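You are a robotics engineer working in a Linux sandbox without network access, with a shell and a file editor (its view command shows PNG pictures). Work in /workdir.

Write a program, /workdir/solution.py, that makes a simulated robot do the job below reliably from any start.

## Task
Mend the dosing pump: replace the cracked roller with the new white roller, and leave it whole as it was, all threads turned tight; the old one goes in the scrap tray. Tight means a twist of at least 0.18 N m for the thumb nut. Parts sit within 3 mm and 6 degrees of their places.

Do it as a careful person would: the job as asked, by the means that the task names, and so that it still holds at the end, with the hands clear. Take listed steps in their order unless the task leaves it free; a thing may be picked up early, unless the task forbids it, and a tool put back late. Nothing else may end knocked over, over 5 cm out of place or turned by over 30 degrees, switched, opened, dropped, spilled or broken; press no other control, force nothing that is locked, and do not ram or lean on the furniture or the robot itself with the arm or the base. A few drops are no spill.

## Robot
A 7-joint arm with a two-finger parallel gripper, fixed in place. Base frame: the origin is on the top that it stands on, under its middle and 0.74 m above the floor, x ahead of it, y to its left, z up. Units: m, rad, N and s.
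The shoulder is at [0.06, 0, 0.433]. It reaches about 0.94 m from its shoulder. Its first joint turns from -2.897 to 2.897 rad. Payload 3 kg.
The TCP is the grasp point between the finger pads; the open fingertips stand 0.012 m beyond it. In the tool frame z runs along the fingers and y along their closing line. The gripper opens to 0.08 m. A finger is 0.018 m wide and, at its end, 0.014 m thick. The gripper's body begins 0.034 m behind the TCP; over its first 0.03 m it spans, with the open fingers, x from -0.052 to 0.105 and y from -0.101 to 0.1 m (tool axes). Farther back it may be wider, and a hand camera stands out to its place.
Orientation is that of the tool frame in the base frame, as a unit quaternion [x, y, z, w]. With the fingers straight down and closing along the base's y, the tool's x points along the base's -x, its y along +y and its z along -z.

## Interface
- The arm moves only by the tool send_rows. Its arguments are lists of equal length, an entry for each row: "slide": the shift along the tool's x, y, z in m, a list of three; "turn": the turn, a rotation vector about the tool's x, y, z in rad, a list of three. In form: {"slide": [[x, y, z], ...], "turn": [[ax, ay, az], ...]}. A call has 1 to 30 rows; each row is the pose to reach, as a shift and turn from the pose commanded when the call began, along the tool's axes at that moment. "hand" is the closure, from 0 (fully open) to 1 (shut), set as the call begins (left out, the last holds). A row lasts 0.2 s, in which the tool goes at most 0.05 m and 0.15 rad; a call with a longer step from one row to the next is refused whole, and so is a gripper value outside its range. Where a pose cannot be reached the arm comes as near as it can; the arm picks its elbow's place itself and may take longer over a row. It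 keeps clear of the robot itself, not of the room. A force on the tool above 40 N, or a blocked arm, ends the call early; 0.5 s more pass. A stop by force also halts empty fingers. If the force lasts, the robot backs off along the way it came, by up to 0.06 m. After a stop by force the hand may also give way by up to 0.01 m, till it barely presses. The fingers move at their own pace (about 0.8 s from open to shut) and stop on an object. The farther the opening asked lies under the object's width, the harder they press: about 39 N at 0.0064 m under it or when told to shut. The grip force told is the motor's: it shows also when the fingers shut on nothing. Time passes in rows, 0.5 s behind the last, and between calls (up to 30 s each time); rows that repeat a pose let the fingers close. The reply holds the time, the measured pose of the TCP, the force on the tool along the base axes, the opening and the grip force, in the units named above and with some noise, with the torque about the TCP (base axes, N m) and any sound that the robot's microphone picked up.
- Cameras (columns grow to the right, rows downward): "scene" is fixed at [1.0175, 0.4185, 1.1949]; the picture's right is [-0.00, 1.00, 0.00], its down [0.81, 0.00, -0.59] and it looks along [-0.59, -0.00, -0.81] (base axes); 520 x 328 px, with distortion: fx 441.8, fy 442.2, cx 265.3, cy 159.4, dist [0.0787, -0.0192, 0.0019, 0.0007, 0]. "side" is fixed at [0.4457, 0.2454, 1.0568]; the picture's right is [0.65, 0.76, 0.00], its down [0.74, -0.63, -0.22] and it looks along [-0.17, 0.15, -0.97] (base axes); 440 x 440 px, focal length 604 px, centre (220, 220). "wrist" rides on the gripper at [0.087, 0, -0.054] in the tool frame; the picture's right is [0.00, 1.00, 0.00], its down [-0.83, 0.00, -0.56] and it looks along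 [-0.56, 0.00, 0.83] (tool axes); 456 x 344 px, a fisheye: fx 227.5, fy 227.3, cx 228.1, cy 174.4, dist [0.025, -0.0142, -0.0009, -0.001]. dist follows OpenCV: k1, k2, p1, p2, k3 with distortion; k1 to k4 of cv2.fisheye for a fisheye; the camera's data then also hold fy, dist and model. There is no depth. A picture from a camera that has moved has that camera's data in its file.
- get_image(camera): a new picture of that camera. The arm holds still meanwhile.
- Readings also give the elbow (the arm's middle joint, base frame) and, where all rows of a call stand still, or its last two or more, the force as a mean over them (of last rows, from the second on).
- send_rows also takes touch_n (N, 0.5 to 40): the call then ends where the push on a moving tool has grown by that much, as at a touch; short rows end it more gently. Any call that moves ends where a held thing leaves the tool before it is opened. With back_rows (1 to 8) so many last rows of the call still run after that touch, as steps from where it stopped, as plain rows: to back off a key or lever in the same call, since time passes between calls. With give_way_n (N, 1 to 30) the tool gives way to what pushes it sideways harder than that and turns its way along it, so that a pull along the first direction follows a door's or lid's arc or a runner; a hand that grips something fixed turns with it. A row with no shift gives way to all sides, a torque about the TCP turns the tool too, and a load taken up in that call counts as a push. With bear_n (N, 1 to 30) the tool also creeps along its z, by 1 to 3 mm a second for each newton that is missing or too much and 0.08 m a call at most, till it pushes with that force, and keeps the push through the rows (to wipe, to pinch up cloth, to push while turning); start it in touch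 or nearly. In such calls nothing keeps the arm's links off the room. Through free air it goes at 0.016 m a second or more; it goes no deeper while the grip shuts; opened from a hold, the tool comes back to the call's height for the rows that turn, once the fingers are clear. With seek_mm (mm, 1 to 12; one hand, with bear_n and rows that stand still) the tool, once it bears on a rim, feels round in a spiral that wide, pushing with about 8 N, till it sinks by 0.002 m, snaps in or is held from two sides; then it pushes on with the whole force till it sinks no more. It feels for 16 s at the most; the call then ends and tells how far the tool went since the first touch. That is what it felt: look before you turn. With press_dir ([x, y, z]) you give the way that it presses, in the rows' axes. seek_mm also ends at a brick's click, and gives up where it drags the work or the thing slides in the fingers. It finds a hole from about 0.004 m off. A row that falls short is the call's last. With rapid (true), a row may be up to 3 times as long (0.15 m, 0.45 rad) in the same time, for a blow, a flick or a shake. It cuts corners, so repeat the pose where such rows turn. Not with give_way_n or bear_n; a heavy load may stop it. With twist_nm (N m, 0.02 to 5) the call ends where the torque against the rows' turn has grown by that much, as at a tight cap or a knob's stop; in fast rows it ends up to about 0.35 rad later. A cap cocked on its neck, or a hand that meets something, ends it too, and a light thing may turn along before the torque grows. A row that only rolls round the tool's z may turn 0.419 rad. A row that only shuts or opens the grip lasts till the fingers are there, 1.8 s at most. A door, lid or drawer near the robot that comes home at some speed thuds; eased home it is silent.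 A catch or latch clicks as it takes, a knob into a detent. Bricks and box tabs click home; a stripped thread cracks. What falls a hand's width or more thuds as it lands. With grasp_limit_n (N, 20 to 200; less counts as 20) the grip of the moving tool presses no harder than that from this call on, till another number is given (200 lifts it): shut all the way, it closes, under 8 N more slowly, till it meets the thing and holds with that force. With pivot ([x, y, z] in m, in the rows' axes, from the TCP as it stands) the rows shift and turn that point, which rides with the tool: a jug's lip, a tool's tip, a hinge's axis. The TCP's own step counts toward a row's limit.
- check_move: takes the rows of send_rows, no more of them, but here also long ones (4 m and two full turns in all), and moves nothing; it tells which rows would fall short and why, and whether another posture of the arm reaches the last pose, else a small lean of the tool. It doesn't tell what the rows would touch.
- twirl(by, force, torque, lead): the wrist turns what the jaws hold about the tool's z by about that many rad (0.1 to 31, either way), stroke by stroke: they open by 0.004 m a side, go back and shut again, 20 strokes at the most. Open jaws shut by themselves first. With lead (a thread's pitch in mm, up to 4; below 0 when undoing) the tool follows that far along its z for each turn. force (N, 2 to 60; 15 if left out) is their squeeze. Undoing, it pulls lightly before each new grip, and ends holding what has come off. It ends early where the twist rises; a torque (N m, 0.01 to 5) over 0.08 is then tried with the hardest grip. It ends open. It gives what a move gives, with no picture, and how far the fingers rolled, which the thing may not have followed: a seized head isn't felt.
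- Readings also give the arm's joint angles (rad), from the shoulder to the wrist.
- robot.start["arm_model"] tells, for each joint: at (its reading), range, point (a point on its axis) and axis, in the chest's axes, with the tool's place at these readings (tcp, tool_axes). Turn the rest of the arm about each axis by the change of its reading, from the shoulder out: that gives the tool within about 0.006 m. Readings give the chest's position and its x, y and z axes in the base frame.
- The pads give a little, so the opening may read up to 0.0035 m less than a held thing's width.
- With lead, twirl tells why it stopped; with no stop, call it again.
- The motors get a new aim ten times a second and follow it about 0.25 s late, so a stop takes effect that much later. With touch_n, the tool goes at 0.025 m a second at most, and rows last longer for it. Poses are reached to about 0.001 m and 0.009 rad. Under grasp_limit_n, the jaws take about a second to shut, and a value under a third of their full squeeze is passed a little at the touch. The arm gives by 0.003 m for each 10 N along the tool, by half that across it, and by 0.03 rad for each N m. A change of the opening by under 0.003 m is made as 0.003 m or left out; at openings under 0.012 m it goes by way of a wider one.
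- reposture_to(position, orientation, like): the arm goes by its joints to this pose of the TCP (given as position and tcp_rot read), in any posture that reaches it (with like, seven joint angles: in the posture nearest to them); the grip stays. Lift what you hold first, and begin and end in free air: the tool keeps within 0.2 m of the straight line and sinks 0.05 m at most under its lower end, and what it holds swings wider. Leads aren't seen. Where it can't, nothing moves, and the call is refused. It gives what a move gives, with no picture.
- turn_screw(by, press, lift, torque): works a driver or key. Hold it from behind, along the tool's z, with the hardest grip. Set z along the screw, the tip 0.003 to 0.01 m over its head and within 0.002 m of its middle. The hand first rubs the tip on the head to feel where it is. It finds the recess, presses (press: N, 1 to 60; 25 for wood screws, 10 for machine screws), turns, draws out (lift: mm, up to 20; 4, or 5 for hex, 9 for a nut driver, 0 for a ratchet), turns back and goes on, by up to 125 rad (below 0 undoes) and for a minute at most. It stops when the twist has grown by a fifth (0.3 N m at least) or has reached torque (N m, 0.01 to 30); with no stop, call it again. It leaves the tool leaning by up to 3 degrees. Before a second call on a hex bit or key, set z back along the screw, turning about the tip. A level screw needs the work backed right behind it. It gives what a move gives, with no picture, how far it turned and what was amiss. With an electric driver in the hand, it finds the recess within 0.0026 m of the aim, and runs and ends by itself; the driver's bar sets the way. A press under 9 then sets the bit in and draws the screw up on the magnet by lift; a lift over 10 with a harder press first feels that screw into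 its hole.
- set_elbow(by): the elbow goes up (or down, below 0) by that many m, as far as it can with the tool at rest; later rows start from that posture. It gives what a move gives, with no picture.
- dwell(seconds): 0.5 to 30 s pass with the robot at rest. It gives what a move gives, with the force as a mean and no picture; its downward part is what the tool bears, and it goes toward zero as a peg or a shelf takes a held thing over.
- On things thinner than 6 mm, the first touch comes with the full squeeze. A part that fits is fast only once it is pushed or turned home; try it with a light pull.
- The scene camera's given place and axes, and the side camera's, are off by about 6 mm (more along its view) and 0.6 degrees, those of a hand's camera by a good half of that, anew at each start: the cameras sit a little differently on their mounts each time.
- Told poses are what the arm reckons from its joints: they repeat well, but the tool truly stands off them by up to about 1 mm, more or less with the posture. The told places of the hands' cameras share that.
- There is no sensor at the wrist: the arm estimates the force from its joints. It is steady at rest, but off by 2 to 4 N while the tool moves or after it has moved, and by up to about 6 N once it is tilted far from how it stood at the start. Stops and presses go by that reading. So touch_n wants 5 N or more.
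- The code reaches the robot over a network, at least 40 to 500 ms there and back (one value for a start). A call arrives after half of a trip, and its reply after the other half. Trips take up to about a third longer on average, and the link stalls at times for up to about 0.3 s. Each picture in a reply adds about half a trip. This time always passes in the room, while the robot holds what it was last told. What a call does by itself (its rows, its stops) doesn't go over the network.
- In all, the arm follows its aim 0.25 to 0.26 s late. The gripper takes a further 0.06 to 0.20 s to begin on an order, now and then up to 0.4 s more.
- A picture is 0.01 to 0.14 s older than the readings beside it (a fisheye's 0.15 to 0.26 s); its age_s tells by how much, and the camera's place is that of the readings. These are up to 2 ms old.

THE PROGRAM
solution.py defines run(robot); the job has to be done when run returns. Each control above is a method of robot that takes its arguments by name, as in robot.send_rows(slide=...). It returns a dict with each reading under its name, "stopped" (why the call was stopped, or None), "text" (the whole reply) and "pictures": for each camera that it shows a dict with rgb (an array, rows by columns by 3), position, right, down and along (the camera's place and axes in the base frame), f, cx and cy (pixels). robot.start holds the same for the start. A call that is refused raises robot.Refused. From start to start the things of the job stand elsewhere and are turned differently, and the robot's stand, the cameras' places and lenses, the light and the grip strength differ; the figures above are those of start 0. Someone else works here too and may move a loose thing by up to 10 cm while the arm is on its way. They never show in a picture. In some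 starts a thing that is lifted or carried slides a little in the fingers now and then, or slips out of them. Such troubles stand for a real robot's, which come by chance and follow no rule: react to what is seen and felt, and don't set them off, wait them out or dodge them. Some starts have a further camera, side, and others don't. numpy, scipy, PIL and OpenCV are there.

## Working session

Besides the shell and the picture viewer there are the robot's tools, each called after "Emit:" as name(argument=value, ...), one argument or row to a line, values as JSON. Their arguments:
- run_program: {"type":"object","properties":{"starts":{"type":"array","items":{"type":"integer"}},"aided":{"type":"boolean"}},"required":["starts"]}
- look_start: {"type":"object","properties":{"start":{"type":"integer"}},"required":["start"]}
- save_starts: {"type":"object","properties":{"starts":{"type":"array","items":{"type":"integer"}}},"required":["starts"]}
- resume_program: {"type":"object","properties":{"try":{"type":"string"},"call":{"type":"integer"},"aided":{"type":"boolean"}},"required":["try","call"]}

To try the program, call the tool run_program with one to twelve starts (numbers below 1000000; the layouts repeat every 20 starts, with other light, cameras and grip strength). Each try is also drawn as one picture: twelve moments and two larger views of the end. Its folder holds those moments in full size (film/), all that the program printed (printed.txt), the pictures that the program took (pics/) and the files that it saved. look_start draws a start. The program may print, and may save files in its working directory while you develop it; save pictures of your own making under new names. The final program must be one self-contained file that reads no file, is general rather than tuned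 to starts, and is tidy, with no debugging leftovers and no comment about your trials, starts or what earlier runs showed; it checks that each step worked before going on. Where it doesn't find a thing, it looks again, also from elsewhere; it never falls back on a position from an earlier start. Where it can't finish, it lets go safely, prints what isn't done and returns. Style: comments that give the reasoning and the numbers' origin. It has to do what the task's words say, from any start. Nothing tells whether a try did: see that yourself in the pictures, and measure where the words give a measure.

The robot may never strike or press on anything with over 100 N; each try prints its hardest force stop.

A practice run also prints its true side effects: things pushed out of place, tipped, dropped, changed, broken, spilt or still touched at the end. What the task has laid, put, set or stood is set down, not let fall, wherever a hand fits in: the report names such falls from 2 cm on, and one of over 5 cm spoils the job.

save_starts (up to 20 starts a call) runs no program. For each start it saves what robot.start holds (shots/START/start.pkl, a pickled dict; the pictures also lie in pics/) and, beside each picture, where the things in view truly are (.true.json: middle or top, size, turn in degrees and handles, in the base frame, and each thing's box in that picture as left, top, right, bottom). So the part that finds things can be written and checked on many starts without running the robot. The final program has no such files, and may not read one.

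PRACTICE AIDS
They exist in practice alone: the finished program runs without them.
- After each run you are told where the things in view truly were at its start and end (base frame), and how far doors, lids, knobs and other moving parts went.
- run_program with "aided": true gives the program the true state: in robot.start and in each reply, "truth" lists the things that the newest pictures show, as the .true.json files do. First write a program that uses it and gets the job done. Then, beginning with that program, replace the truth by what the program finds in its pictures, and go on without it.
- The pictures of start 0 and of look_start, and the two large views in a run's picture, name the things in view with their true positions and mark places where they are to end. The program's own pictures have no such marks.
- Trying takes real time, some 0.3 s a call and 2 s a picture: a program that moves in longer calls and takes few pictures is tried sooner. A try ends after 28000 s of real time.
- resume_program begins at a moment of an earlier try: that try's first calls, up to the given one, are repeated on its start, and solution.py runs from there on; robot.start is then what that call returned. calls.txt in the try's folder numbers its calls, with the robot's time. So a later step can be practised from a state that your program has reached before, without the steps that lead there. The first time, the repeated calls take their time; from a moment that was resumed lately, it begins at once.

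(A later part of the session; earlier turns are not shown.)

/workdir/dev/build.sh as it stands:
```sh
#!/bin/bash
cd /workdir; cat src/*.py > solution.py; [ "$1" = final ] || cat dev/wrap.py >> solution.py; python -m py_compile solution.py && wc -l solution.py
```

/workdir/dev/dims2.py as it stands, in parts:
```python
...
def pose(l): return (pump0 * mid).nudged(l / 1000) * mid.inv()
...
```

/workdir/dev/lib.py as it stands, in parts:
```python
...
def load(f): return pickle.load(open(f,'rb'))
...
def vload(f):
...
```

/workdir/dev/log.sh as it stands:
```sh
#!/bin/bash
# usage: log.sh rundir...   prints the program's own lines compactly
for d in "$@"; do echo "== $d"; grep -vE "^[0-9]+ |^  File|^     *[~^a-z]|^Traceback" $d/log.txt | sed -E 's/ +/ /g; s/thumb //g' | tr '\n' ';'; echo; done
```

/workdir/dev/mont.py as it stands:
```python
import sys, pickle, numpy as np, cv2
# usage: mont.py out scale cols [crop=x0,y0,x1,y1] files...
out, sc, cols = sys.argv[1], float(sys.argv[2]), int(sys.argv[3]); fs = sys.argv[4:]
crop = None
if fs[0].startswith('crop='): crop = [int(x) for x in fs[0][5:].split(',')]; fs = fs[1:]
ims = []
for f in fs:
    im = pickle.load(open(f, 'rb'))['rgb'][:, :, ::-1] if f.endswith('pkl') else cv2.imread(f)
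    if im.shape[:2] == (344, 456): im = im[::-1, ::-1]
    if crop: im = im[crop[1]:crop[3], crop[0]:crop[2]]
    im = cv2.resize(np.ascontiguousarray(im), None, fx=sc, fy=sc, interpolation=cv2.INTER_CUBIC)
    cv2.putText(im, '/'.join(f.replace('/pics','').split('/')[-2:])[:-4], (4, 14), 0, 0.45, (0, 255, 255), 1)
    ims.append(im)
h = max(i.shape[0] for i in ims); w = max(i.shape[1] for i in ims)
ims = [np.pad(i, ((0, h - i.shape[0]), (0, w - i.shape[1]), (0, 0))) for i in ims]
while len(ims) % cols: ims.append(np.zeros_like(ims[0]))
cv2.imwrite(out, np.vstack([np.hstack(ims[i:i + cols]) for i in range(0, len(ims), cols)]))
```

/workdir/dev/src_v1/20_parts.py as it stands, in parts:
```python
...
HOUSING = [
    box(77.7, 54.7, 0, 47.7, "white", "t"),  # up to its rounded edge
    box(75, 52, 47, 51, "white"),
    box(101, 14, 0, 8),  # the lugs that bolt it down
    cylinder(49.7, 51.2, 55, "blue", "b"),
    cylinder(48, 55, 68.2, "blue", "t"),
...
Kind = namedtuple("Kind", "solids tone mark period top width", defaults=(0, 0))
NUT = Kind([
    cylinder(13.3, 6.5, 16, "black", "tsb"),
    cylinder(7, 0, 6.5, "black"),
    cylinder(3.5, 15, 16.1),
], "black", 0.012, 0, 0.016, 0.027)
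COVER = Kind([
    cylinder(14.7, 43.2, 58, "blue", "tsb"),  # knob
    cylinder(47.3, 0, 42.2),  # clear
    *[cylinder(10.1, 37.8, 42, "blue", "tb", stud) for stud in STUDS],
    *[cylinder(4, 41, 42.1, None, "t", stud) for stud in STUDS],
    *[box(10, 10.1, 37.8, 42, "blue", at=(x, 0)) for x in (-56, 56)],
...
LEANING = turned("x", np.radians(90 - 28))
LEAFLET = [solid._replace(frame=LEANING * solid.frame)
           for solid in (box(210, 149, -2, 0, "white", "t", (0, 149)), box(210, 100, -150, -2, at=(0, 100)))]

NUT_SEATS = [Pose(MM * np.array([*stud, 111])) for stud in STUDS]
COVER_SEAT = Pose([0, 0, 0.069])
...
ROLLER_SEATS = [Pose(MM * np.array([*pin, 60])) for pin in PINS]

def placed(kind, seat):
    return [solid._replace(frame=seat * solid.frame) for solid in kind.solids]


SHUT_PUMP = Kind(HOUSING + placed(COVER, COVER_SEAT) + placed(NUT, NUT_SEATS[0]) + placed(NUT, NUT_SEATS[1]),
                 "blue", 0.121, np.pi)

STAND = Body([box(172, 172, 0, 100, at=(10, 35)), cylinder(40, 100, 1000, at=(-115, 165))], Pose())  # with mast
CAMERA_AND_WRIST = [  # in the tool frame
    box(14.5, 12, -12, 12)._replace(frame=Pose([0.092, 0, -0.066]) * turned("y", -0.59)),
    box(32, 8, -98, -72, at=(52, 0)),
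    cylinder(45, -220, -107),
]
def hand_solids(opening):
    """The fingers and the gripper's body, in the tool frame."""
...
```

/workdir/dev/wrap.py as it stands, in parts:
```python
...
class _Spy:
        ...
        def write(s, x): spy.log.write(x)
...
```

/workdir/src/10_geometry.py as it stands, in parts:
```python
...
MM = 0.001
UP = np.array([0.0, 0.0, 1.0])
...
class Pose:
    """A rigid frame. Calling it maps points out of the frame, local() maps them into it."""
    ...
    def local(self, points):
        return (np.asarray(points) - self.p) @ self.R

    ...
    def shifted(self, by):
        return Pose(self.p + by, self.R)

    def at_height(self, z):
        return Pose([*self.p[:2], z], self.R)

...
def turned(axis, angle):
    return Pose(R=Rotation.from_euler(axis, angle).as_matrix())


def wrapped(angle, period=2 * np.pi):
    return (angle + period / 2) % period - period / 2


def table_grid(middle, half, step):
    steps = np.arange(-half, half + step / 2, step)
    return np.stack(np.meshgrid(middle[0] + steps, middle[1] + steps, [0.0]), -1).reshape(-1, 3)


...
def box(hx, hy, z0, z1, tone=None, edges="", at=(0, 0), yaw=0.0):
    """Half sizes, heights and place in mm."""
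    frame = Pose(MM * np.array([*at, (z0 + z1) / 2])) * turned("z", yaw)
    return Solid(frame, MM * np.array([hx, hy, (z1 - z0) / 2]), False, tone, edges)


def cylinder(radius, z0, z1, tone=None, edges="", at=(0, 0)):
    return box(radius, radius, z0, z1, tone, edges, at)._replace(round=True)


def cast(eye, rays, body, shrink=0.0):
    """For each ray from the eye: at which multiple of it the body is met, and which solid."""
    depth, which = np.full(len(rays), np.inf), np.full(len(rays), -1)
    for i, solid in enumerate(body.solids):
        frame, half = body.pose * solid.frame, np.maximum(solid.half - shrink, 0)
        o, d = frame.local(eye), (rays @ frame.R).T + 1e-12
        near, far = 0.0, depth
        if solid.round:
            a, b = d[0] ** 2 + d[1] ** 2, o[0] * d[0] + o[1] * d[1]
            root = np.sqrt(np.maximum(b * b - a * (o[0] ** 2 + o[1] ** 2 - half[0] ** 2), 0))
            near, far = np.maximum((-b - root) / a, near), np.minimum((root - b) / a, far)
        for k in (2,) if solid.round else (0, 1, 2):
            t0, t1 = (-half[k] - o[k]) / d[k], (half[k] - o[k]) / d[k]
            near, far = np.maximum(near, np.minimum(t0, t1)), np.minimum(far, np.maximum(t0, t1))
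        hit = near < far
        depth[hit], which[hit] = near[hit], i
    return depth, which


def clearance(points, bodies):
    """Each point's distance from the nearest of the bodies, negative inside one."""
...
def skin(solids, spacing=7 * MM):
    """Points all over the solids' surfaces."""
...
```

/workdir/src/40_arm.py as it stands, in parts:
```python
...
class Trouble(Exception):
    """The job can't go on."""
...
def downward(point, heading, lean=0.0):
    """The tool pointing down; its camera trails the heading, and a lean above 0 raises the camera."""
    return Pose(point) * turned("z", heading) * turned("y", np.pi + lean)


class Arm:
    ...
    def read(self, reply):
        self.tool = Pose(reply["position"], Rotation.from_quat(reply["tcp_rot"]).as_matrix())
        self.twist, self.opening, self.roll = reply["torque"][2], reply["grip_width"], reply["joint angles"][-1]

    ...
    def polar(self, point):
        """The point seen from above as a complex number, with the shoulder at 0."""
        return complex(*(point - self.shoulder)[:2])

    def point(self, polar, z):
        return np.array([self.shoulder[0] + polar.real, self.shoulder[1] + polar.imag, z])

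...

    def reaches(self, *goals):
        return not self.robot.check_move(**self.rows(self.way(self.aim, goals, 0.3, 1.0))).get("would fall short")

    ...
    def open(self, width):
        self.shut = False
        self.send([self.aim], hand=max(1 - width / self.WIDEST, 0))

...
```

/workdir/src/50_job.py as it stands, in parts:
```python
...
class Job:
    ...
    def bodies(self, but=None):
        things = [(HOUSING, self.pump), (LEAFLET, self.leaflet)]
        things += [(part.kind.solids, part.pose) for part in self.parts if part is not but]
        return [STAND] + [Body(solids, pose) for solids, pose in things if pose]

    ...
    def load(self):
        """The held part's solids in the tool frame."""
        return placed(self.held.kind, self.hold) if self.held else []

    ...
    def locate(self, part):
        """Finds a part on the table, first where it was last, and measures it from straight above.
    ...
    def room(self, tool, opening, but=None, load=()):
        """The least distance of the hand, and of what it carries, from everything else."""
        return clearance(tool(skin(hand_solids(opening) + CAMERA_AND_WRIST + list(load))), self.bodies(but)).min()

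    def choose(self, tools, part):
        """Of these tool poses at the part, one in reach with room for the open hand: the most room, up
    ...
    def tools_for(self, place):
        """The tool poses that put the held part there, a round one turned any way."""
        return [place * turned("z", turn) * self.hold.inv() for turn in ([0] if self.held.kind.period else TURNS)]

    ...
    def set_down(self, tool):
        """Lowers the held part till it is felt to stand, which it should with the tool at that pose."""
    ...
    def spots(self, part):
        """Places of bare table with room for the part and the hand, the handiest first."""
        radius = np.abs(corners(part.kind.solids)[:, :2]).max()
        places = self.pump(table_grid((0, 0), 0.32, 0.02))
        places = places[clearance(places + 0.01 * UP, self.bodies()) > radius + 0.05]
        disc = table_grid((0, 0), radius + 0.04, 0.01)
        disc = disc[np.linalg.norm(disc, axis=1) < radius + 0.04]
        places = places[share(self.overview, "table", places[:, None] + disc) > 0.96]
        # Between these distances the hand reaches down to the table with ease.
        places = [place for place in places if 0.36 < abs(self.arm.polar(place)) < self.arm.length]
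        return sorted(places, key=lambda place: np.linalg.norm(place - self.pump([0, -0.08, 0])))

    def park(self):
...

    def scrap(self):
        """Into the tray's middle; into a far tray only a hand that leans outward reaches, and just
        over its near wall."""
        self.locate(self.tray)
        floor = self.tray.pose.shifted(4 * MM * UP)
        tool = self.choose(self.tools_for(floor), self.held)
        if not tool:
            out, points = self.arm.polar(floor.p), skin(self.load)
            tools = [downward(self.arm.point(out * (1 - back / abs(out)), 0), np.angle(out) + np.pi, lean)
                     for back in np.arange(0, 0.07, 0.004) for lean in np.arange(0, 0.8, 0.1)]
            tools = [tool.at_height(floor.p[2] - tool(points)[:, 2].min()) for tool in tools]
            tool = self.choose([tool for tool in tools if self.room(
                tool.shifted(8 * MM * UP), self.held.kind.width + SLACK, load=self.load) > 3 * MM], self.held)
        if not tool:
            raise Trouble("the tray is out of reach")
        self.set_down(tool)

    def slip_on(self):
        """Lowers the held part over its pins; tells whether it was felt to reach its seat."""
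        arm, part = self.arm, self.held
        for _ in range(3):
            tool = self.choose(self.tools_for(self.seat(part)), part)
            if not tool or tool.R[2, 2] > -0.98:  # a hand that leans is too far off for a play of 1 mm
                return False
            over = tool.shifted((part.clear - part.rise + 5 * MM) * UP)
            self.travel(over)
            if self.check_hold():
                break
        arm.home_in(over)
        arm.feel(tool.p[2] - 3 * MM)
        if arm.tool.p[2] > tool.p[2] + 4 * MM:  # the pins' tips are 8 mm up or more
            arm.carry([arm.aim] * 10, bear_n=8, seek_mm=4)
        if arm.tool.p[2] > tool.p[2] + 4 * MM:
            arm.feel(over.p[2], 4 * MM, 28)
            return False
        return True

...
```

```bash
cd /workdir; grep -n -iE "40|force stop|above" runs/015_start25/log.txt | grep -i "stopped" | grep -v "row's line" | cut -c1-500; dev/log.sh runs/015_start25 runs/015_start28; grep "scrap>" runs/015_start31/log.txt | grep -v -E "dwell|get_image" | head -12 | cut -c1-330
```

```text
107:103 park>set_down>feel send_rows n=20 {'touch_n': 6} t=200.8 p=[0.2659, 0.3143, 0.0163] j7=-0.161 F=[0.0, -0.4, -0.9] T=[0.06, -0.03, -0.01] w=0.0262 g=41.6 stops so far: 1, the hardest at 40 N | stopped in row 18: the force on the tool passed its limit at 40 N (the readings are from after the stop); the commanded pose is now the measured one
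== runs/015_start25
 fill 0.99; FOUND left nut in the pump; off True; check [0.6, -0.0, 0.5, -18.2, 0.2] 0.56; FOUND left nut on the table; fill 0.98; FOUND right nut in the pump; off True; check [0.3, 0.0, 0.1, -28.2, -0.2] 0.58; FOUND right nut on the table; fill 0.85; FOUND cover in the pump; check [-0.6, 0.2, -0.9, 18.3, 5.5] 0.77; FOUND cover on the table; fill 1.00; FOUND spider in the pump; check [-0.3, -0.0, -0.6, -22.0, 7.9] 0.61; FOUND spider on the table; fill 0.00; fill 0.00; fill 1.00; fill 1.00; FOUND cracked roller in the pump; check [-0.7, -0.1, -0.5, -31.4, 1.3] 0.80; intray 0.051; FOUND cracked roller in the tray; FOUND new roller on the table; take [-0.4, 0.8] 0.73; like 0.98; check [0.5, 0.0, -1.0, -40.7, -0.2] 0.77; slip_on True; fill 1.00; FOUND new roller in the pump; FOUND spider on the table; take [0.1, 0.4] 0.72; like 0.92; check [-0.0, -0.1, -0.3, -21.1, -10.9] 0.57; slip_on True; fill 0.99; FOUND spider in the pump; FOUND cover on the table; take [0.2, 0.6] 0.61; like 0.87; check [0.6, 0.1, -1.3, -21.0, 1.6] 0.70; slip_on True; fill 0.85; FOUND cover in the pump; FOUND right nut on the table; take [-0.2, 0.3] 0.52; like 0.49; check [-0.2, -0.0, -0.1, -9.4, 0.0] 0.56; slip_on True; fill 0.99; FOUND right nut in the pump; off False; twist 0.42; twist 0.32; FOUND left nut on the table; take [0.2, 0.2] 0.55; like 0.49; check [-0.1, -0.1, -0.2, -24.7, 0.1] 0.57; slip_on True; fill 0.99; FOUND left nut in the pump; off False; twist 0.26; twist 0.11; twist -0.08; twist 0.53; intray 0.048; FOUND cracked roller in the tray;The pump is mended, both nuts are tight and the cracked roller is in the tray.;
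== runs/015_start28
 fill 1.00; FOUND left nut in the pump; off True; check [0.2, -0.0, 0.2, -17.5, 0.0] 0.58; FOUND left nut on the table; fill 1.00; FOUND right nut in the pump; off True; check [0.2, 0.0, 0.7, -14.0, 0.3] 0.57; FOUND right nut on the table; fill 0.82; FOUND cover in the pump; check [0.2, 0.1, -1.0, 6.2, -0.1] 0.68; FOUND cover on the table; fill 1.00; FOUND spider in the pump; check [0.2, 0.2, -0.5, -24.8, 2.6] 0.61; FOUND spider on the table; fill 0.00; fill 0.00; fill 1.00; fill 1.00; FOUND cracked roller in the pump; check [-0.8, -0.2, -0.2, -15.1, -2.5] 0.74; intray 0.060; FOUND cracked roller in the tray; FOUND new roller on the table; take [-0.1, 0.3] 0.82; like 0.97; slip_on False; check [-0.4, 0.2, 1.8, -33.7, 16.1] 0.70; FOUND new roller on the table; take [-0.5, 0.6] 0.86; like 0.98; check [-0.4, 0.3, -0.3, -4.8, -0.5] 0.77; slip_on True; fill 1.00; FOUND new roller in the pump; FOUND spider on the table; take [0.0, 0.1] 0.73; like 0.93; check [-0.1, -0.2, -0.1, -20.1, -0.9] 0.57; slip_on True; fill 0.99; FOUND spider in the pump; FOUND cover on the table; take [0.3, 0.8] 0.60; like 0.92; check [0.5, -0.0, -1.2, -9.7, -0.7] 0.66; slip_on True; fill 0.83; FOUND cover in the pump; FOUND right nut on the table; take [-0.0, 0.3] 0.70; like 0.40; check [-0.7, 0.0, -0.3, 0.2, 0.3] 0.62; slip_on True; fill 1.00; FOUND right nut in the pump; off False; twist 0.24; twist 0.20; twist 0.15; twist 0.23; twist 0.38; twist 0.41; FOUND left nut on the table; take [0.0, 0.6] 0.59; like 0.48; check [-0.9, 0.0, 0.1, -12.9, 0.1] 0.55; slip_on True; fill 1.00; FOUND left nut in the pump; off False; twist 0.19; twist 0.28; twist 0.45; intray 0.060; FOUND cracked roller in the tray;The pump is mended, both nuts are tight and the cracked roller is in the tray.;
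248 scrap>locate>look_down_on>travel>move send_rows n=13 {} t=399.9 p=[0.6791, -0.44, 0.1598] j7=-3.131 F=[0.0, 0.9, 0.7] T=[-0.09, 0.21, 0.04] w=0.0192 g=34.8 
251 scrap>choose>reaches check_move n=2 {}  every row is in reach
252 scrap>set_down>travel>move send_rows n=13 {} t=406.0 p=[0.7523, -0.477, 0.0563] j7=-2.724 F=[1.2, 0.0, -0.1] T=[0.13, 0.28, -0.18] w=0.0192 g=35.1 the forearm leant on something, up to 28 N | stops so far: 1 | stopped in row 13: the arm was blocked; the commanded pose is now the measured one
254 scrap>locate>look_down_on>travel>move send_rows n=13 {} t=411.2 p=[0.6792, -0.4397, 0.1593] j7=-3.147 F=[0.2, 0.0, -0.5] T=[0.14, -0.17, -0.19] w=0.0192 g=34.5 stops so far: 1
257 scrap>choose>reaches check_move n=2 {}  every row is in reach
258 scrap>set_down>travel>move send_rows n=14 {} t=417.2 p=[0.7533, -0.4769, 0.0557] j7=-2.745 F=[0.6, 0.5, -0.4] T=[0.1, -0.07, -0.26] w=0.019 g=35.3 the forearm leant on something, up to 6 N | stops so far: 1
261 scrap>set_down>feel send_rows n=20 {'touch_n': 6} t=420.0 p=[0.7542, -0.4795, 0.0556] j7=-2.758 F=[1.3, 1.0, -0.9] T=[-0.07, 0.05, -0.44] w=0.019 g=34.6 the forearm leant on something, up to 35 N | stops so far: 2 | stopped in row 5: the arm was blocked; the commanded pose is now the measured one
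263 scrap>locate>look_down_on>travel>move send_rows n=13 {} t=425.3 p=[0.6796, -0.4394, 0.16] j7=-3.145 F=[0.9, 0.5, -0.5] T=[0.18, 0.23, -0.15] w=0.019 g=34.5 stops so far: 2
266 scrap>choose>reaches check_move n=2 {}  every row is in reach
267 scrap>set_down>travel>move send_rows n=14 {} t=431.4 p=[0.7529, -0.4771, 0.0575] j7=-2.747 F=[0.0, 0.5, -1.7] T=[-0.04, -0.03, -0.12] w=0.019 g=35.0 the forearm leant on something, up to 7 N | stops so far: 2
270 scrap>set_down>feel send_rows n=20 {'touch_n': 6} t=434.0 p=[0.7537, -0.4798, 0.0577] j7=-2.751 F=[-0.3, 0.3, -1.5] T=[0.07, 0.07, -0.18] w=0.019 g=34.7 the forearm leant on something, up to 26 N | stops so far: 3 | stopped in row 4: the arm was blocked; the commanded pose is now the measured one
272 scrap>locate>look_down_on>travel>move send_rows n=13 {} t=439.2 p=[0.6788, -0.4396, 0.1599] j7=-3.149 F=[1.9, 0.6, -0.1] T=[0.12, 0.17, 0.0] w=0.019 g=34.9 stops so far: 3
```

```bash
cd /workdir && sed -n 98,112p runs/015_start25/log.txt | cut -c1-260; ls runs/015_start31/film runs/015_start25/film; python dev/mont.py v/m.png 1 2 runs/015_start31/film/09* runs/015_start31/film/10* runs/015_start25/film/02* runs/015_start25/film/05*
```

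```text
95 park>choose>reaches check_move n=3 {}  every row is in reach
96 park>choose>reaches check_move n=3 {}  every row is in reach
97 park>look_down_on>travel>move send_rows n=16 {} t=189.4 p=[0.23, 0.3504, 0.1607] j7=-0.435 F=[-0.4, -1.6, 0.5] T=[0.05, 0.05, 0.06] w=0.0262 g=42.2 
98 park>look_down_on>look dwell n=0 {'seconds': 0.6} t=190.9 p=[0.23, 0.3502, 0.1602] j7=-0.435 F=[-0.3, -2.3, 0.0] T=[0.12, 0.01, 0.03] w=0.0262 g=42.7 
99 park>look_down_on>look get_image n=0 {'camera': 'wrist'}  taken
100 park>set_down>travel>move send_rows n=9 {} t=194.4 p=[0.2648, 0.3143, 0.0404] j7=-0.199 F=[-0.2, -1.2, 0.2] T=[0.13, -0.05, -0.14] w=0.0262 g=42.3 
101 park>set_down>check_hold>look dwell n=0 {'seconds': 0.6} t=195.8 p=[0.2647, 0.3143, 0.0407] j7=-0.201 F=[-0.2, -1.0, 0.1] T=[0.11, -0.06, -0.14] w=0.0262 g=41.9 
102 park>set_down>check_hold>look get_image n=0 {'camera': 'wrist'}  taken
   check [0.6, -0.0, 0.5, -18.2, 0.2] 0.56
103 park>set_down>feel send_rows n=20 {'touch_n': 6} t=200.8 p=[0.2659, 0.3143, 0.0163] j7=-0.161 F=[0.0, -0.4, -0.9] T=[0.06, -0.03, -0.01] w=0.0262 g=41.6 stops so far: 1, the hardest at 40 N | stopped in row 18: the force on the tool passed its limit at 40 
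104 park>set_down>let_go>open send_rows n=1 {'hand': 0.525} t=202.1 p=[0.2659, 0.3144, 0.0163] j7=-0.161 F=[-0.2, -1.5, 0.2] T=[0.17, -0.12, -0.02] w=0.0384 g=0.1 stops so far: 1, the hardest at 40 N
105 park>set_down>let_go>move send_rows n=3 {} t=203.6 p=[0.2657, 0.3141, 0.0383] j7=-0.197 F=[0.2, -0.5, 0.9] T=[-0.09, -0.02, -0.24] w=0.0384 g=0.1 stops so far: 1, the hardest at 40 N
106 find>locate>look_down_on>travel>move send_rows n=10 {} t=206.5 p=[0.23, 0.3504, 0.1599] j7=-0.442 F=[0.3, -1.7, 0.1] T=[0.2, -0.12, -0.12] w=0.0384 g=0.0 stops so far: 1, the hardest at 40 N
107 find>locate>look_down_on>look dwell n=0 {'seconds': 0.6} t=208.0 p=[0.23, 0.3504, 0.1599] j7=-0.442 F=[0.2, -1.9, 0.0] T=[0.22, -0.13, -0.13] w=0.0384 g=0.0 stops so far: 1, the hardest at 40 N
108 find>locate>look_down_on>look get_image n=0 {'camera': 'wrist'}  taken
runs/015_start25/film:
00_0s.png
01_42s.png
02_79s.png
03_118s.png
04_167s.png
05_237s.png
06_375s.png
07_515s.png
08_672s.png
09_787s.png
10_922s.png
11_1026s.png

runs/015_start31/film:
00_0s.png
01_28s.png
02_61s.png
03_86s.png
04_115s.png
05_143s.png
06_182s.png
07_227s.png
08_284s.png
09_352s.png
10_436s.png
11_523s.png
```

View /workdir/v/m.png

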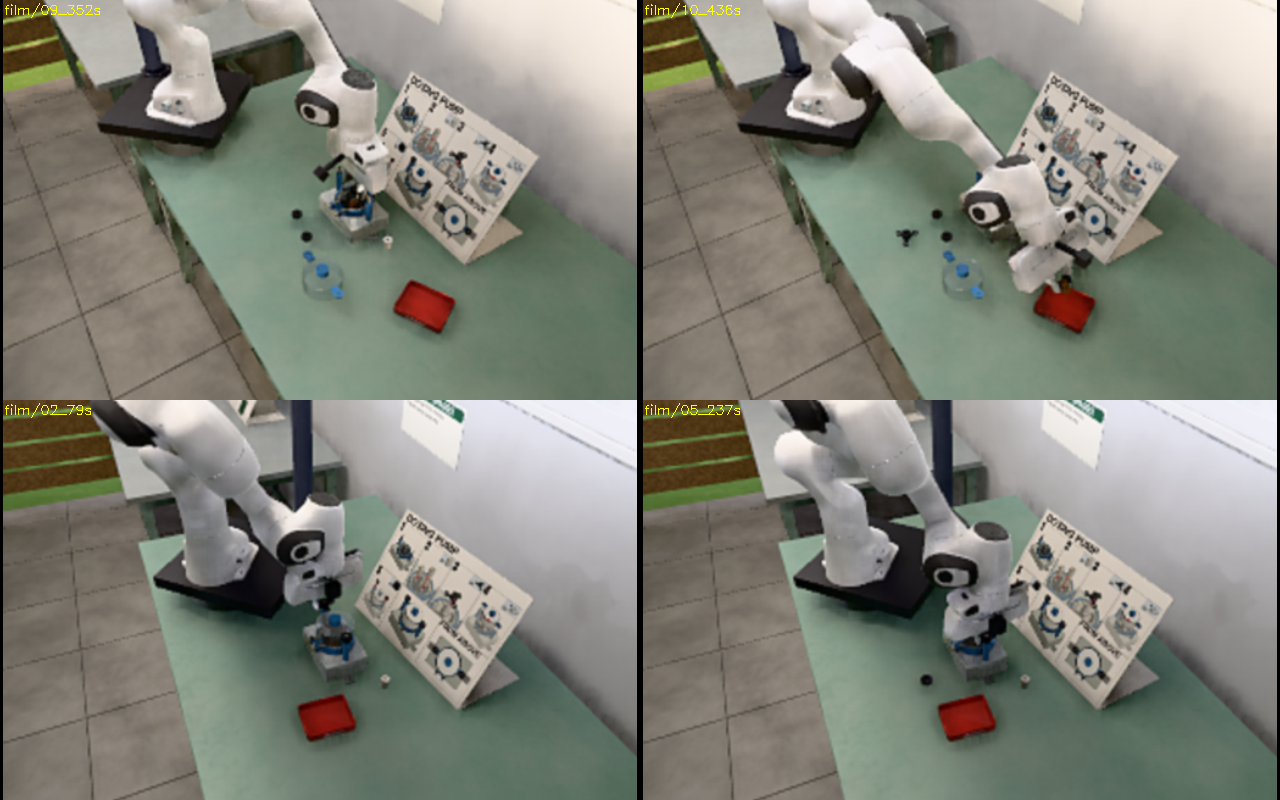

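```bash
cd /workdir && cat > dev/t_dev.py <<'E'
exec(open('/workdir/dev/lib.py').read())
import re
for d in sorted(sum([glob.glob(f'runs/{a}*') for a in sys.argv[1:]],[])):
    try: L={int(l.split()[0]):l for l in open(d+'/log.txt') if l[0].isdigit()}
    except: continue
    out=[]
    for f in sorted(glob.glob(d+'/v*.pkl')):
        p=load(f); n=int(f[-8:-4]); j7=float(re.search(r'j7=(\S+)',L[n-1]).group(1))
        t=Pose(p['tcp'],p['R']); b=np.arctan2(t.p[1],t.p[0]-.06)
        out.append((np.hypot(t.p[1],t.p[0]-.06),t.p[2],wrapped(j7-b+t.yaw)))
    if out: a=np.array(out); print(d[5:],a[:7,2],'max',a[np.abs(a[:,2]).argmax()],'median',np.median(a[:,2]).round(2))
E
python dev/t_dev.py 012 013 015; sed -n 1,3p runs/015_start25/calls.txt | cut -c1-300
```

```text
012_start1 [ 0.09  0.1   0.01  0.13  0.34  0.14 -0.05] max [0.44 0.06 0.64] median 0.13
012_start15 [-0.    0.01  0.03 -0.02  0.15 -0.05 -0.25] max [0.37 0.04 0.49] median 0.12
012_start3 [ 0.1   0.13  0.    0.15  0.35  0.18 -0.02] max [0.57 0.16 0.35] median 0.07
012_start4 [-0.04  0.02 -0.01  0.05  0.27  0.1  -0.11] max [0.48 0.07 0.83] median 0.18
013_start23 [0.18 0.22 0.02 0.28 0.48 0.32 0.14] max [0.39 0.06 0.93] median 0.42
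013_start24 [-0.01  0.01  0.07 -0.    0.13 -0.05 -0.25] max [0.39 0.04 0.93] median 0.29
013_start26 [ 0.04 -0.02  0.26 -0.11 -0.12 -0.33 -0.51] max [ 0.43  0.06 -0.59] median -0.24
013_start27 [ 0.09  0.13  0.04  0.16  0.36  0.19 -0.01] max [0.55 0.16 0.36] median 0.13
013_start28 [ 0.03  0.08 -0.01  0.1   0.33  0.13 -0.07] max [0.4  0.06 0.61] median 0.09
013_start29 [ 0.    0.    0.05 -0.    0.12 -0.07 -0.27] max [0.37 0.07 1.1 ] median 0.17
013_start30 [-0.04 -0.06 -0.03 -0.17 -0.04 -0.26 -0.43] max [ 0.46  0.15 -0.48] median -0.18
013_start31 [ 0.07  0.1   0.01  0.13  0.33  0.14 -0.07] max [0.56 0.16 0.33] median 0.1
013_start32 [ 0.03  0.07 -0.04  0.1   0.35  0.16 -0.05] max [0.36 0.04 1.29] median 0.43
015_start25 [0.52 0.42 0.7  0.71 0.9  0.86 0.77] max [0.37 0.04 1.25] median 0.7
015_start28 [ 0.04  0.08 -0.01  0.11  0.33  0.16 -0.04] max [0.4  0.04 0.78] median 0.31
015_start31 [ 0.06  0.1   0.01  0.12  0.33  0.14 -0.07] max [0.84 0.06 0.4 ] median 0.24
1 3.1 s send_rows
2 9.6 s send_rows
3 11.8 s send_rows
```

```bash
cd /workdir && cat > dev/t_wrist.py <<'E'
exec(open('/workdir/dev/lib.py').read())
v=vload('runs/015_start31/v0260.pkl'); t=v.tool; print(t.p, np.arccos(-t.R[2,2]), t.yaw, np.arctan2(t.p[1],t.p[0]-.06))
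sh=np.array([.06,0,.433]); x,y,_=t.local(sh)
for dev in (-.4,0,.4):
    F=t*turned('z',np.arctan2(y,x)-dev)*Pose([.088,0,-.207])
    print(dev,F.p,[F.local(v.pump([s*.066,0,.125])) for s in (-1,1)])
s=load('shots/31/start.pkl'); m=s['arm_model']; P=np.array(m['point']); print(np.array(m['tool_axes'])@(P[5]-m['tcp']), np.linalg.norm(P[3]-P[1]), np.linalg.norm(P[5]-P[3]))
E
python - <<'E'
import numpy as np
s=open('/workdir/dev/t_wrist.py').read().replace("v=vload","np.set_printoptions(precision=3);v=vload"); exec(s)
E
python dev/mont.py v/m.png 2 1 runs/015_start31/film/10*
```

```text
[ 0.753 -0.477  0.055] 0.5950948167435919 2.538497902905066 -0.6025139368592386
-0.4 [ 0.621 -0.345  0.181] [array([ 0.183, -0.011, -0.049]), array([0.075, 0.009, 0.024])]
0 [ 0.597 -0.37   0.177] [array([ 0.166,  0.095, -0.049]), array([0.058, 0.072, 0.024])]
0.4 [ 0.583 -0.401  0.181] [array([ 0.109,  0.187, -0.049]), array([0.019, 0.123, 0.024])]
[ 0.038  0.079 -0.207] 0.32661959524805 0.3928049643270818
```

View /workdir/v/m.png

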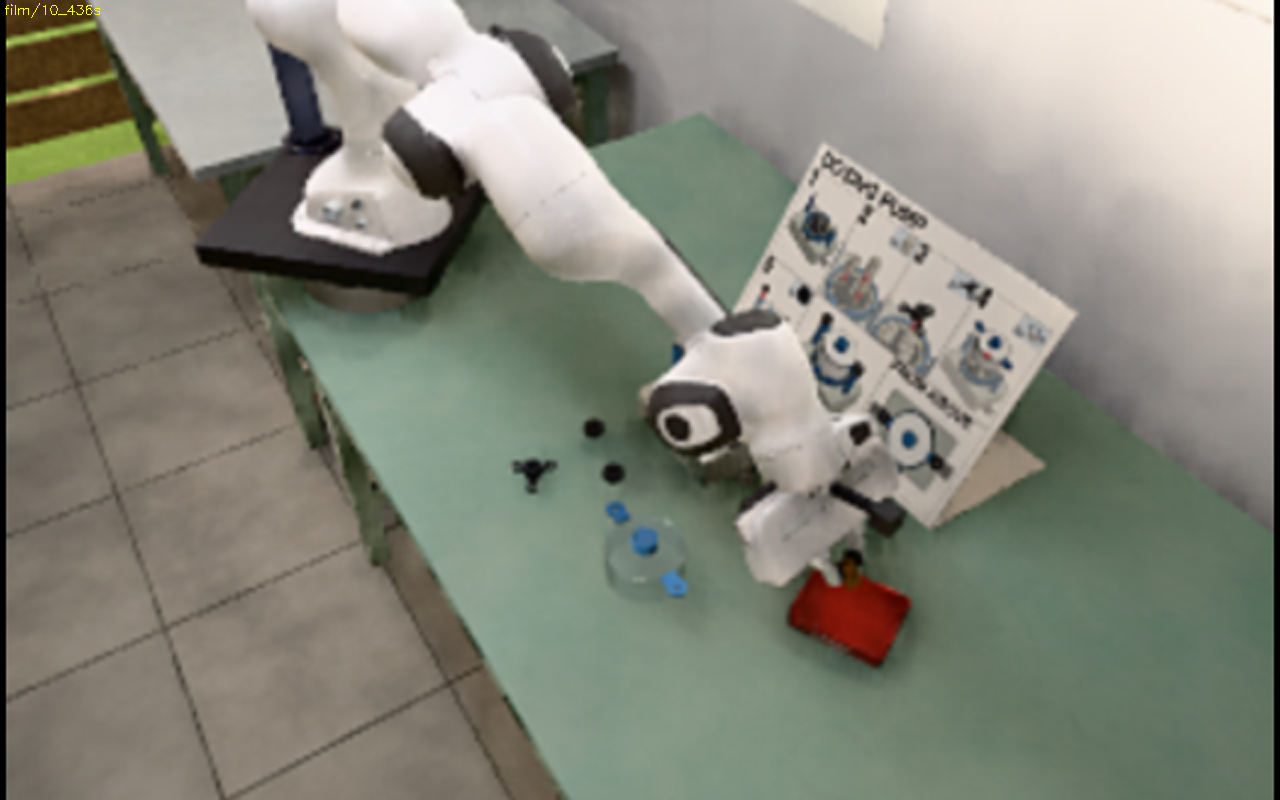

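```bash
cd /workdir && cat > dev/ed.py <<'E'
def sub(f,a,b):
    f={'1':'src/10_geometry.py','2':'src/20_parts.py','3':'src/30_vision.py','4':'src/40_arm.py','5':'src/50_job.py'}.get(f,f)
    s=open(f).read(); assert s.count(a)==1,(f,a,s.count(a)); open(f,'w').write(s.replace(a,b))
E
python - <<'E'
exec(open('dev/ed.py').read())
sub('4','''    def reaches(self, *goals):''','''    def forearm(self, tool):
        """The forearm's end, in the tool frame: a drum across the arm that stands out to its left."""
        x, y, _ = tool.local(self.shoulder)
        joint = turned("z", np.arctan2(y, x)) * Pose([np.hypot(*self.wrist[:2]), 0, self.wrist[2]])
        return placed([cylinder(65, -60, 140)], joint * turned("x", -np.pi / 2))

    def reaches(self, *goals):''')
sub('2','''

def placed(kind, seat):
    return [solid._replace(frame=seat * solid.frame) for solid in kind.solids]


SHUT_PUMP = Kind(HOUSING + placed(COVER, COVER_SEAT) + placed(NUT, NUT_SEATS[0]) + placed(NUT, NUT_SEATS[1]),
                 "blue", 0.121, np.pi)
''','''SHUT_PUMP = Kind([
    *HOUSING,
    *placed(COVER.solids, COVER_SEAT),
    *placed(NUT.solids, NUT_SEATS[0]),
    *placed(NUT.solids, NUT_SEATS[1]),
], "blue", 0.121, np.pi)
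''')
sub('2','''LEAFLET = [solid._replace(frame=LEANING * solid.frame)
           for solid in (box(210, 149, -2, 0, "white", "t", (0, 149)), box(210, 100, -150, -2, at=(0, 100)))]''','''LEAFLET = placed([box(210, 149, -2, 0, "white", "t", (0, 149)), box(210, 100, -150, -2, at=(0, 100))], LEANING)''')
sub('2','''    box(14.5, 12, -12, 12)._replace(frame=Pose([0.092, 0, -0.066]) * turned("y", -0.59)),''','''    *placed([box(14.5, 12, -12, 12)], Pose([0.092, 0, -0.066]) * turned("y", -0.59)),''')
sub('1','''def cast(eye,''','''def placed(solids, pose):
    return [solid._replace(frame=pose * solid.frame) for solid in solids]


def cast(eye,''')
sub('5','placed(self.held.kind, self.hold)','placed(self.held.kind.solids, self.hold)')
sub('5','''        """The least distance of the hand, and of what it carries, from everything else."""
        return clearance(tool(skin(hand_solids(opening) + CAMERA_AND_WRIST + list(load))), self.bodies(but)).min()
''','''        """The least distance of the forearm, the hand and what it carries from everything else."""
        fine, coarse = hand_solids(opening) + list(load), CAMERA_AND_WRIST + self.arm.forearm(tool)
        return clearance(tool(np.vstack([skin(fine), skin(coarse, 0.014)])), self.bodies(but)).min()
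''')
sub('5','''np.angle(out) + np.pi, lean)
                     for back in np.arange(0, 0.07, 0.004) for lean in np.arange(0, 0.8, 0.1)]
            tools = [tool.at_height(floor.p[2] - tool(points)[:, 2].min()) for tool in tools]
            tool = self.choose([tool for tool in tools if self.room(
''','''np.angle(out) + np.pi + turn, lean)
                     for back in np.arange(0, 0.07, 0.004) for lean in np.arange(0, 0.8, 0.1) for turn in (0, -0.5, 0.5)]
            tools = [tool.at_height(floor.p[2] - tool(points)[:, 2].min()) for tool in tools]
            tool = self.choose([tool for tool in filter(self.arm.may_reach, tools) if self.room(
''')
sub('5','''        # Between these distances the hand reaches down to the table with ease.
        places = [place for place in places if 0.36 < abs(self.arm.polar(place)) < self.arm.length]
        return sorted(places, key=lambda place: np.linalg.norm(place - self.pump([0, -0.08, 0])))
''','''        # Within 0.47 m of the shoulder the arm has to twist round its stand to get down to the table.
        return sorted(places, key=lambda place: np.linalg.norm(place - self.pump([0, -0.08, 0]))
                      + 3 * max(0.47 - abs(self.arm.polar(place)), 0))
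''')
E
cat > dev/fake.py <<'E'
exec(open('/workdir/dev/lib.py').read())
for f in sorted(glob.glob('/workdir/src/[45]*.py')): exec(compile(open(f).read(), f, 'exec'))
class Fake:
    start=load('/workdir/shots/0/start.pkl')
    def check_move(s,**k): return {}
def fakejob(f):
    v=vload(f); j=Job(Fake()); d=v.d; P=lambda q: q and Pose(*q)
    j.pump,j.leaflet,j.mount,j.hold=v.pump,P(d['leaflet']),P(d['mount']),v.hold
    if len(d['parts'])<len(j.parts): j.parts.remove(j.rollers[2]); j.old.seat=j.new.seat=ROLLER_SEATS[2]
    for p,(n,q) in zip(j.parts,d['parts']): p.pose=P(q)
    j.held=None if d['held'] is None else j.parts[d['held']]; j.arm.aim=j.arm.tool=v.tool; j.arm.opening=d['w']
    return j,v
E
cat > dev/t_scrap.py <<'E'
exec(open('/workdir/dev/fake.py').read())
j,v=fakejob('runs/015_start31/v0260.pkl'); j.locate=lambda p:None
def sd(t):
    out=j.arm.polar(t.p); print('  r %.3f z %.3f lean %.2f skew %.2f room %.4f forearm %.3f'%(abs(out),t.p[2],np.arccos(-t.R[2,2]*.999999),wrapped(t.yaw-np.angle(out)-np.pi),j.room(t,.031),clearance(t(skin(j.arm.forearm(t))),j.bodies()).min()), j.tray.pose.local((t*j.hold).p)*1000)
j.set_down=sd; T=j.tray.pose; o=j.arm.polar(T.p)
for r in (.80,.83,.857,.87,.885):
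    for dy in (0,1.3):
        j.tray.pose=Pose(j.arm.point(o/abs(o)*r,0),T.R)*turned('z',dy); t0=time.time(); print(r,dy,end='')
        try: j.scrap()
        except Trouble as e: print(e)
print(time.time()-t0)
E
python dev/t_scrap.py
```

```text
0.8 0  r 0.796 z 0.031 lean 0.20 skew -0.50 room 0.0135 forearm 0.036 [0.12 2.58 5.96]
0.8 1.3  r 0.788 z 0.031 lean 0.10 skew 0.00 room 0.0154 forearm 0.054 [-0.09 -9.31  4.99]
0.83 0  r 0.826 z 0.032 lean 0.40 skew 0.00 room 0.0100 forearm 0.012 [-5.94  1.71  7.85]
0.83 1.3  r 0.762 z 0.030 lean 0.00 skew 0.00 room 0.0137 forearm 0.059 [ -0.66 -67.9    4.1 ]
0.857 0  r 0.829 z 0.032 lean 0.40 skew 0.00 room 0.0037 forearm 0.014 [17.13 -4.94  7.85]
0.857 1.3  r 0.789 z 0.031 lean 0.10 skew 0.00 room 0.0127 forearm 0.054 [ -0.64 -65.31   4.99]
0.87 0the tray is out of reach
0.87 1.3  r 0.802 z 0.031 lean 0.20 skew 0.00 room 0.0118 forearm 0.042 [ -0.61 -62.75   5.96]
0.885 0the tray is out of reach
0.885 1.3  r 0.817 z 0.032 lean 0.30 skew 0.00 room 0.0112 forearm 0.029 [ -0.59 -60.25   6.92]
0.25905656814575195
```

```bash
cd /workdir && python - <<'E'
exec(open('dev/ed.py').read())
s=open('src/50_job.py').read(); a=s.index('    def scrap(self):'); b=s.index('    def slip_on(self):')
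sub('5',s[a:b],'''    def scrap(self):
        """Into the tray's middle. Into a far tray only a hand that leans outward reaches; the roller
        then stands on its rim, and rights itself when let go."""
        self.locate(self.tray)
        floor = self.tray.pose.shifted(4 * MM * UP)
        tool = self.choose(self.tools_for(floor), self.held)
        if tool:
            return self.set_down(tool)
        inward, points = np.angle(-self.arm.polar(floor.p)), skin(self.load)
        hands = [downward((0, 0, 0), inward + turn, lean) for turn in (0, -0.5, 0.5) for lean in np.arange(0, 0.7, 0.1)]
        tools = [hand.shifted(place - [*hand(points).mean(0)[:2], hand(points)[:, 2].min()])
                 for hand in hands for place in floor(table_grid((0, 0), 1, 0.5) * [0.032, 0.022, 0] + 8 * MM * UP)]
        tool = self.choose(tools, self.held)
        if not tool:
            raise Trouble("the tray is out of reach")
        return self.set_down(tool.shifted(-8 * MM * UP))

''')
E
python dev/t_scrap.py
```

```text
0.8 0  r 0.798 z 0.031 lean 0.20 skew -0.50 room 0.0130 forearm 0.037 [-1.84  1.82  5.96]
0.8 1.3  r 0.788 z 0.031 lean 0.10 skew 0.00 room 0.0154 forearm 0.054 [ 0.01 -9.7   4.99]
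0.83 0  r 0.826 z 0.032 lean 0.40 skew -0.50 room 0.0079 forearm 0.007 [-3.6   3.56  7.85]
0.83 1.3  r 0.815 z 0.032 lean 0.30 skew 0.00 room 0.0144 forearm 0.028 [ 0.04 -7.16  6.92]
0.857 0  r 0.816 z 0.032 lean 0.30 skew -0.02 room -0.0013 forearm 0.028 [ 28.31 -20.94   6.92]
0.857 1.3  r 0.830 z 0.032 lean 0.40 skew 0.00 room 0.0073 forearm 0.014 [  0.05 -16.94   7.85]
0.87 0  r 0.828 z 0.032 lean 0.40 skew -0.01 room -0.0012 forearm 0.012 [ 27.14 -20.6    7.85]
0.87 1.3  r 0.842 z 0.031 lean 0.60 skew 0.04 room -0.0011 forearm -0.004 [ 32.07 -14.66   9.58]
0.885 0the tray is out of reach
0.885 1.3the tray is out of reach
0.02164626121520996
```

```bash
cd /workdir && python - <<'E'
exec(open('dev/ed.py').read())
s=open('src/50_job.py').read(); a=s.index('        hands = [downward((0, 0, 0)'); b=s.index('    def slip_on(self):')
sub('5',s[a:b],'''        places = floor(table_grid((0, 0), 1, 0.5) * [0.032, 0.022, 0])  # 7 mm off the walls at least
        for lean in np.arange(0, 0.7, 0.1):  # the more lean, the lower the forearm
            hands = [downward((0, 0, 0), inward + turn, lean) for turn in (0, -0.5, 0.5)]
            tools = [hand.shifted(place - [*hand(points).mean(0)[:2], hand(points)[:, 2].min()])
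                     for hand in hands for place in places]
            # If the fingertips come down on a wall in the last 5 mm, that does no harm.
            tool = self.choose([tool.shifted(5 * MM * UP) for tool in tools], self.held)
            if tool:
                return self.set_down(tool.shifted(-5 * MM * UP))
        raise Trouble("the tray is out of reach")

''')
E
python dev/t_scrap.py; dev/build.sh
```

```text
0.8 0  r 0.769 z 0.030 lean 0.00 skew 0.01 room 0.0021 forearm 0.063 [32.  -0.   4.1]
0.8 1.3  r 0.788 z 0.031 lean 0.10 skew 0.00 room 0.0154 forearm 0.054 [ 0.01 -9.7   4.99]
0.83 0  r 0.797 z 0.031 lean 0.20 skew 0.01 room 0.0018 forearm 0.040 [29.52  0.72  5.96]
0.83 1.3  r 0.805 z 0.031 lean 0.20 skew 0.00 room 0.0087 forearm 0.043 [  0.03 -19.42   5.96]
0.857 0  r 0.816 z 0.032 lean 0.30 skew -0.02 room -0.0013 forearm 0.028 [ 28.31 -20.94   6.92]
0.857 1.3  r 0.830 z 0.032 lean 0.40 skew 0.00 room 0.0073 forearm 0.014 [  0.05 -16.94   7.85]
0.87 0  r 0.828 z 0.032 lean 0.40 skew -0.01 room -0.0012 forearm 0.012 [ 27.14 -20.6    7.85]
0.87 1.3the tray is out of reach
0.885 0the tray is out of reach
0.885 1.3the tray is out of reach
0.024976015090942383
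1255 solution.py
```

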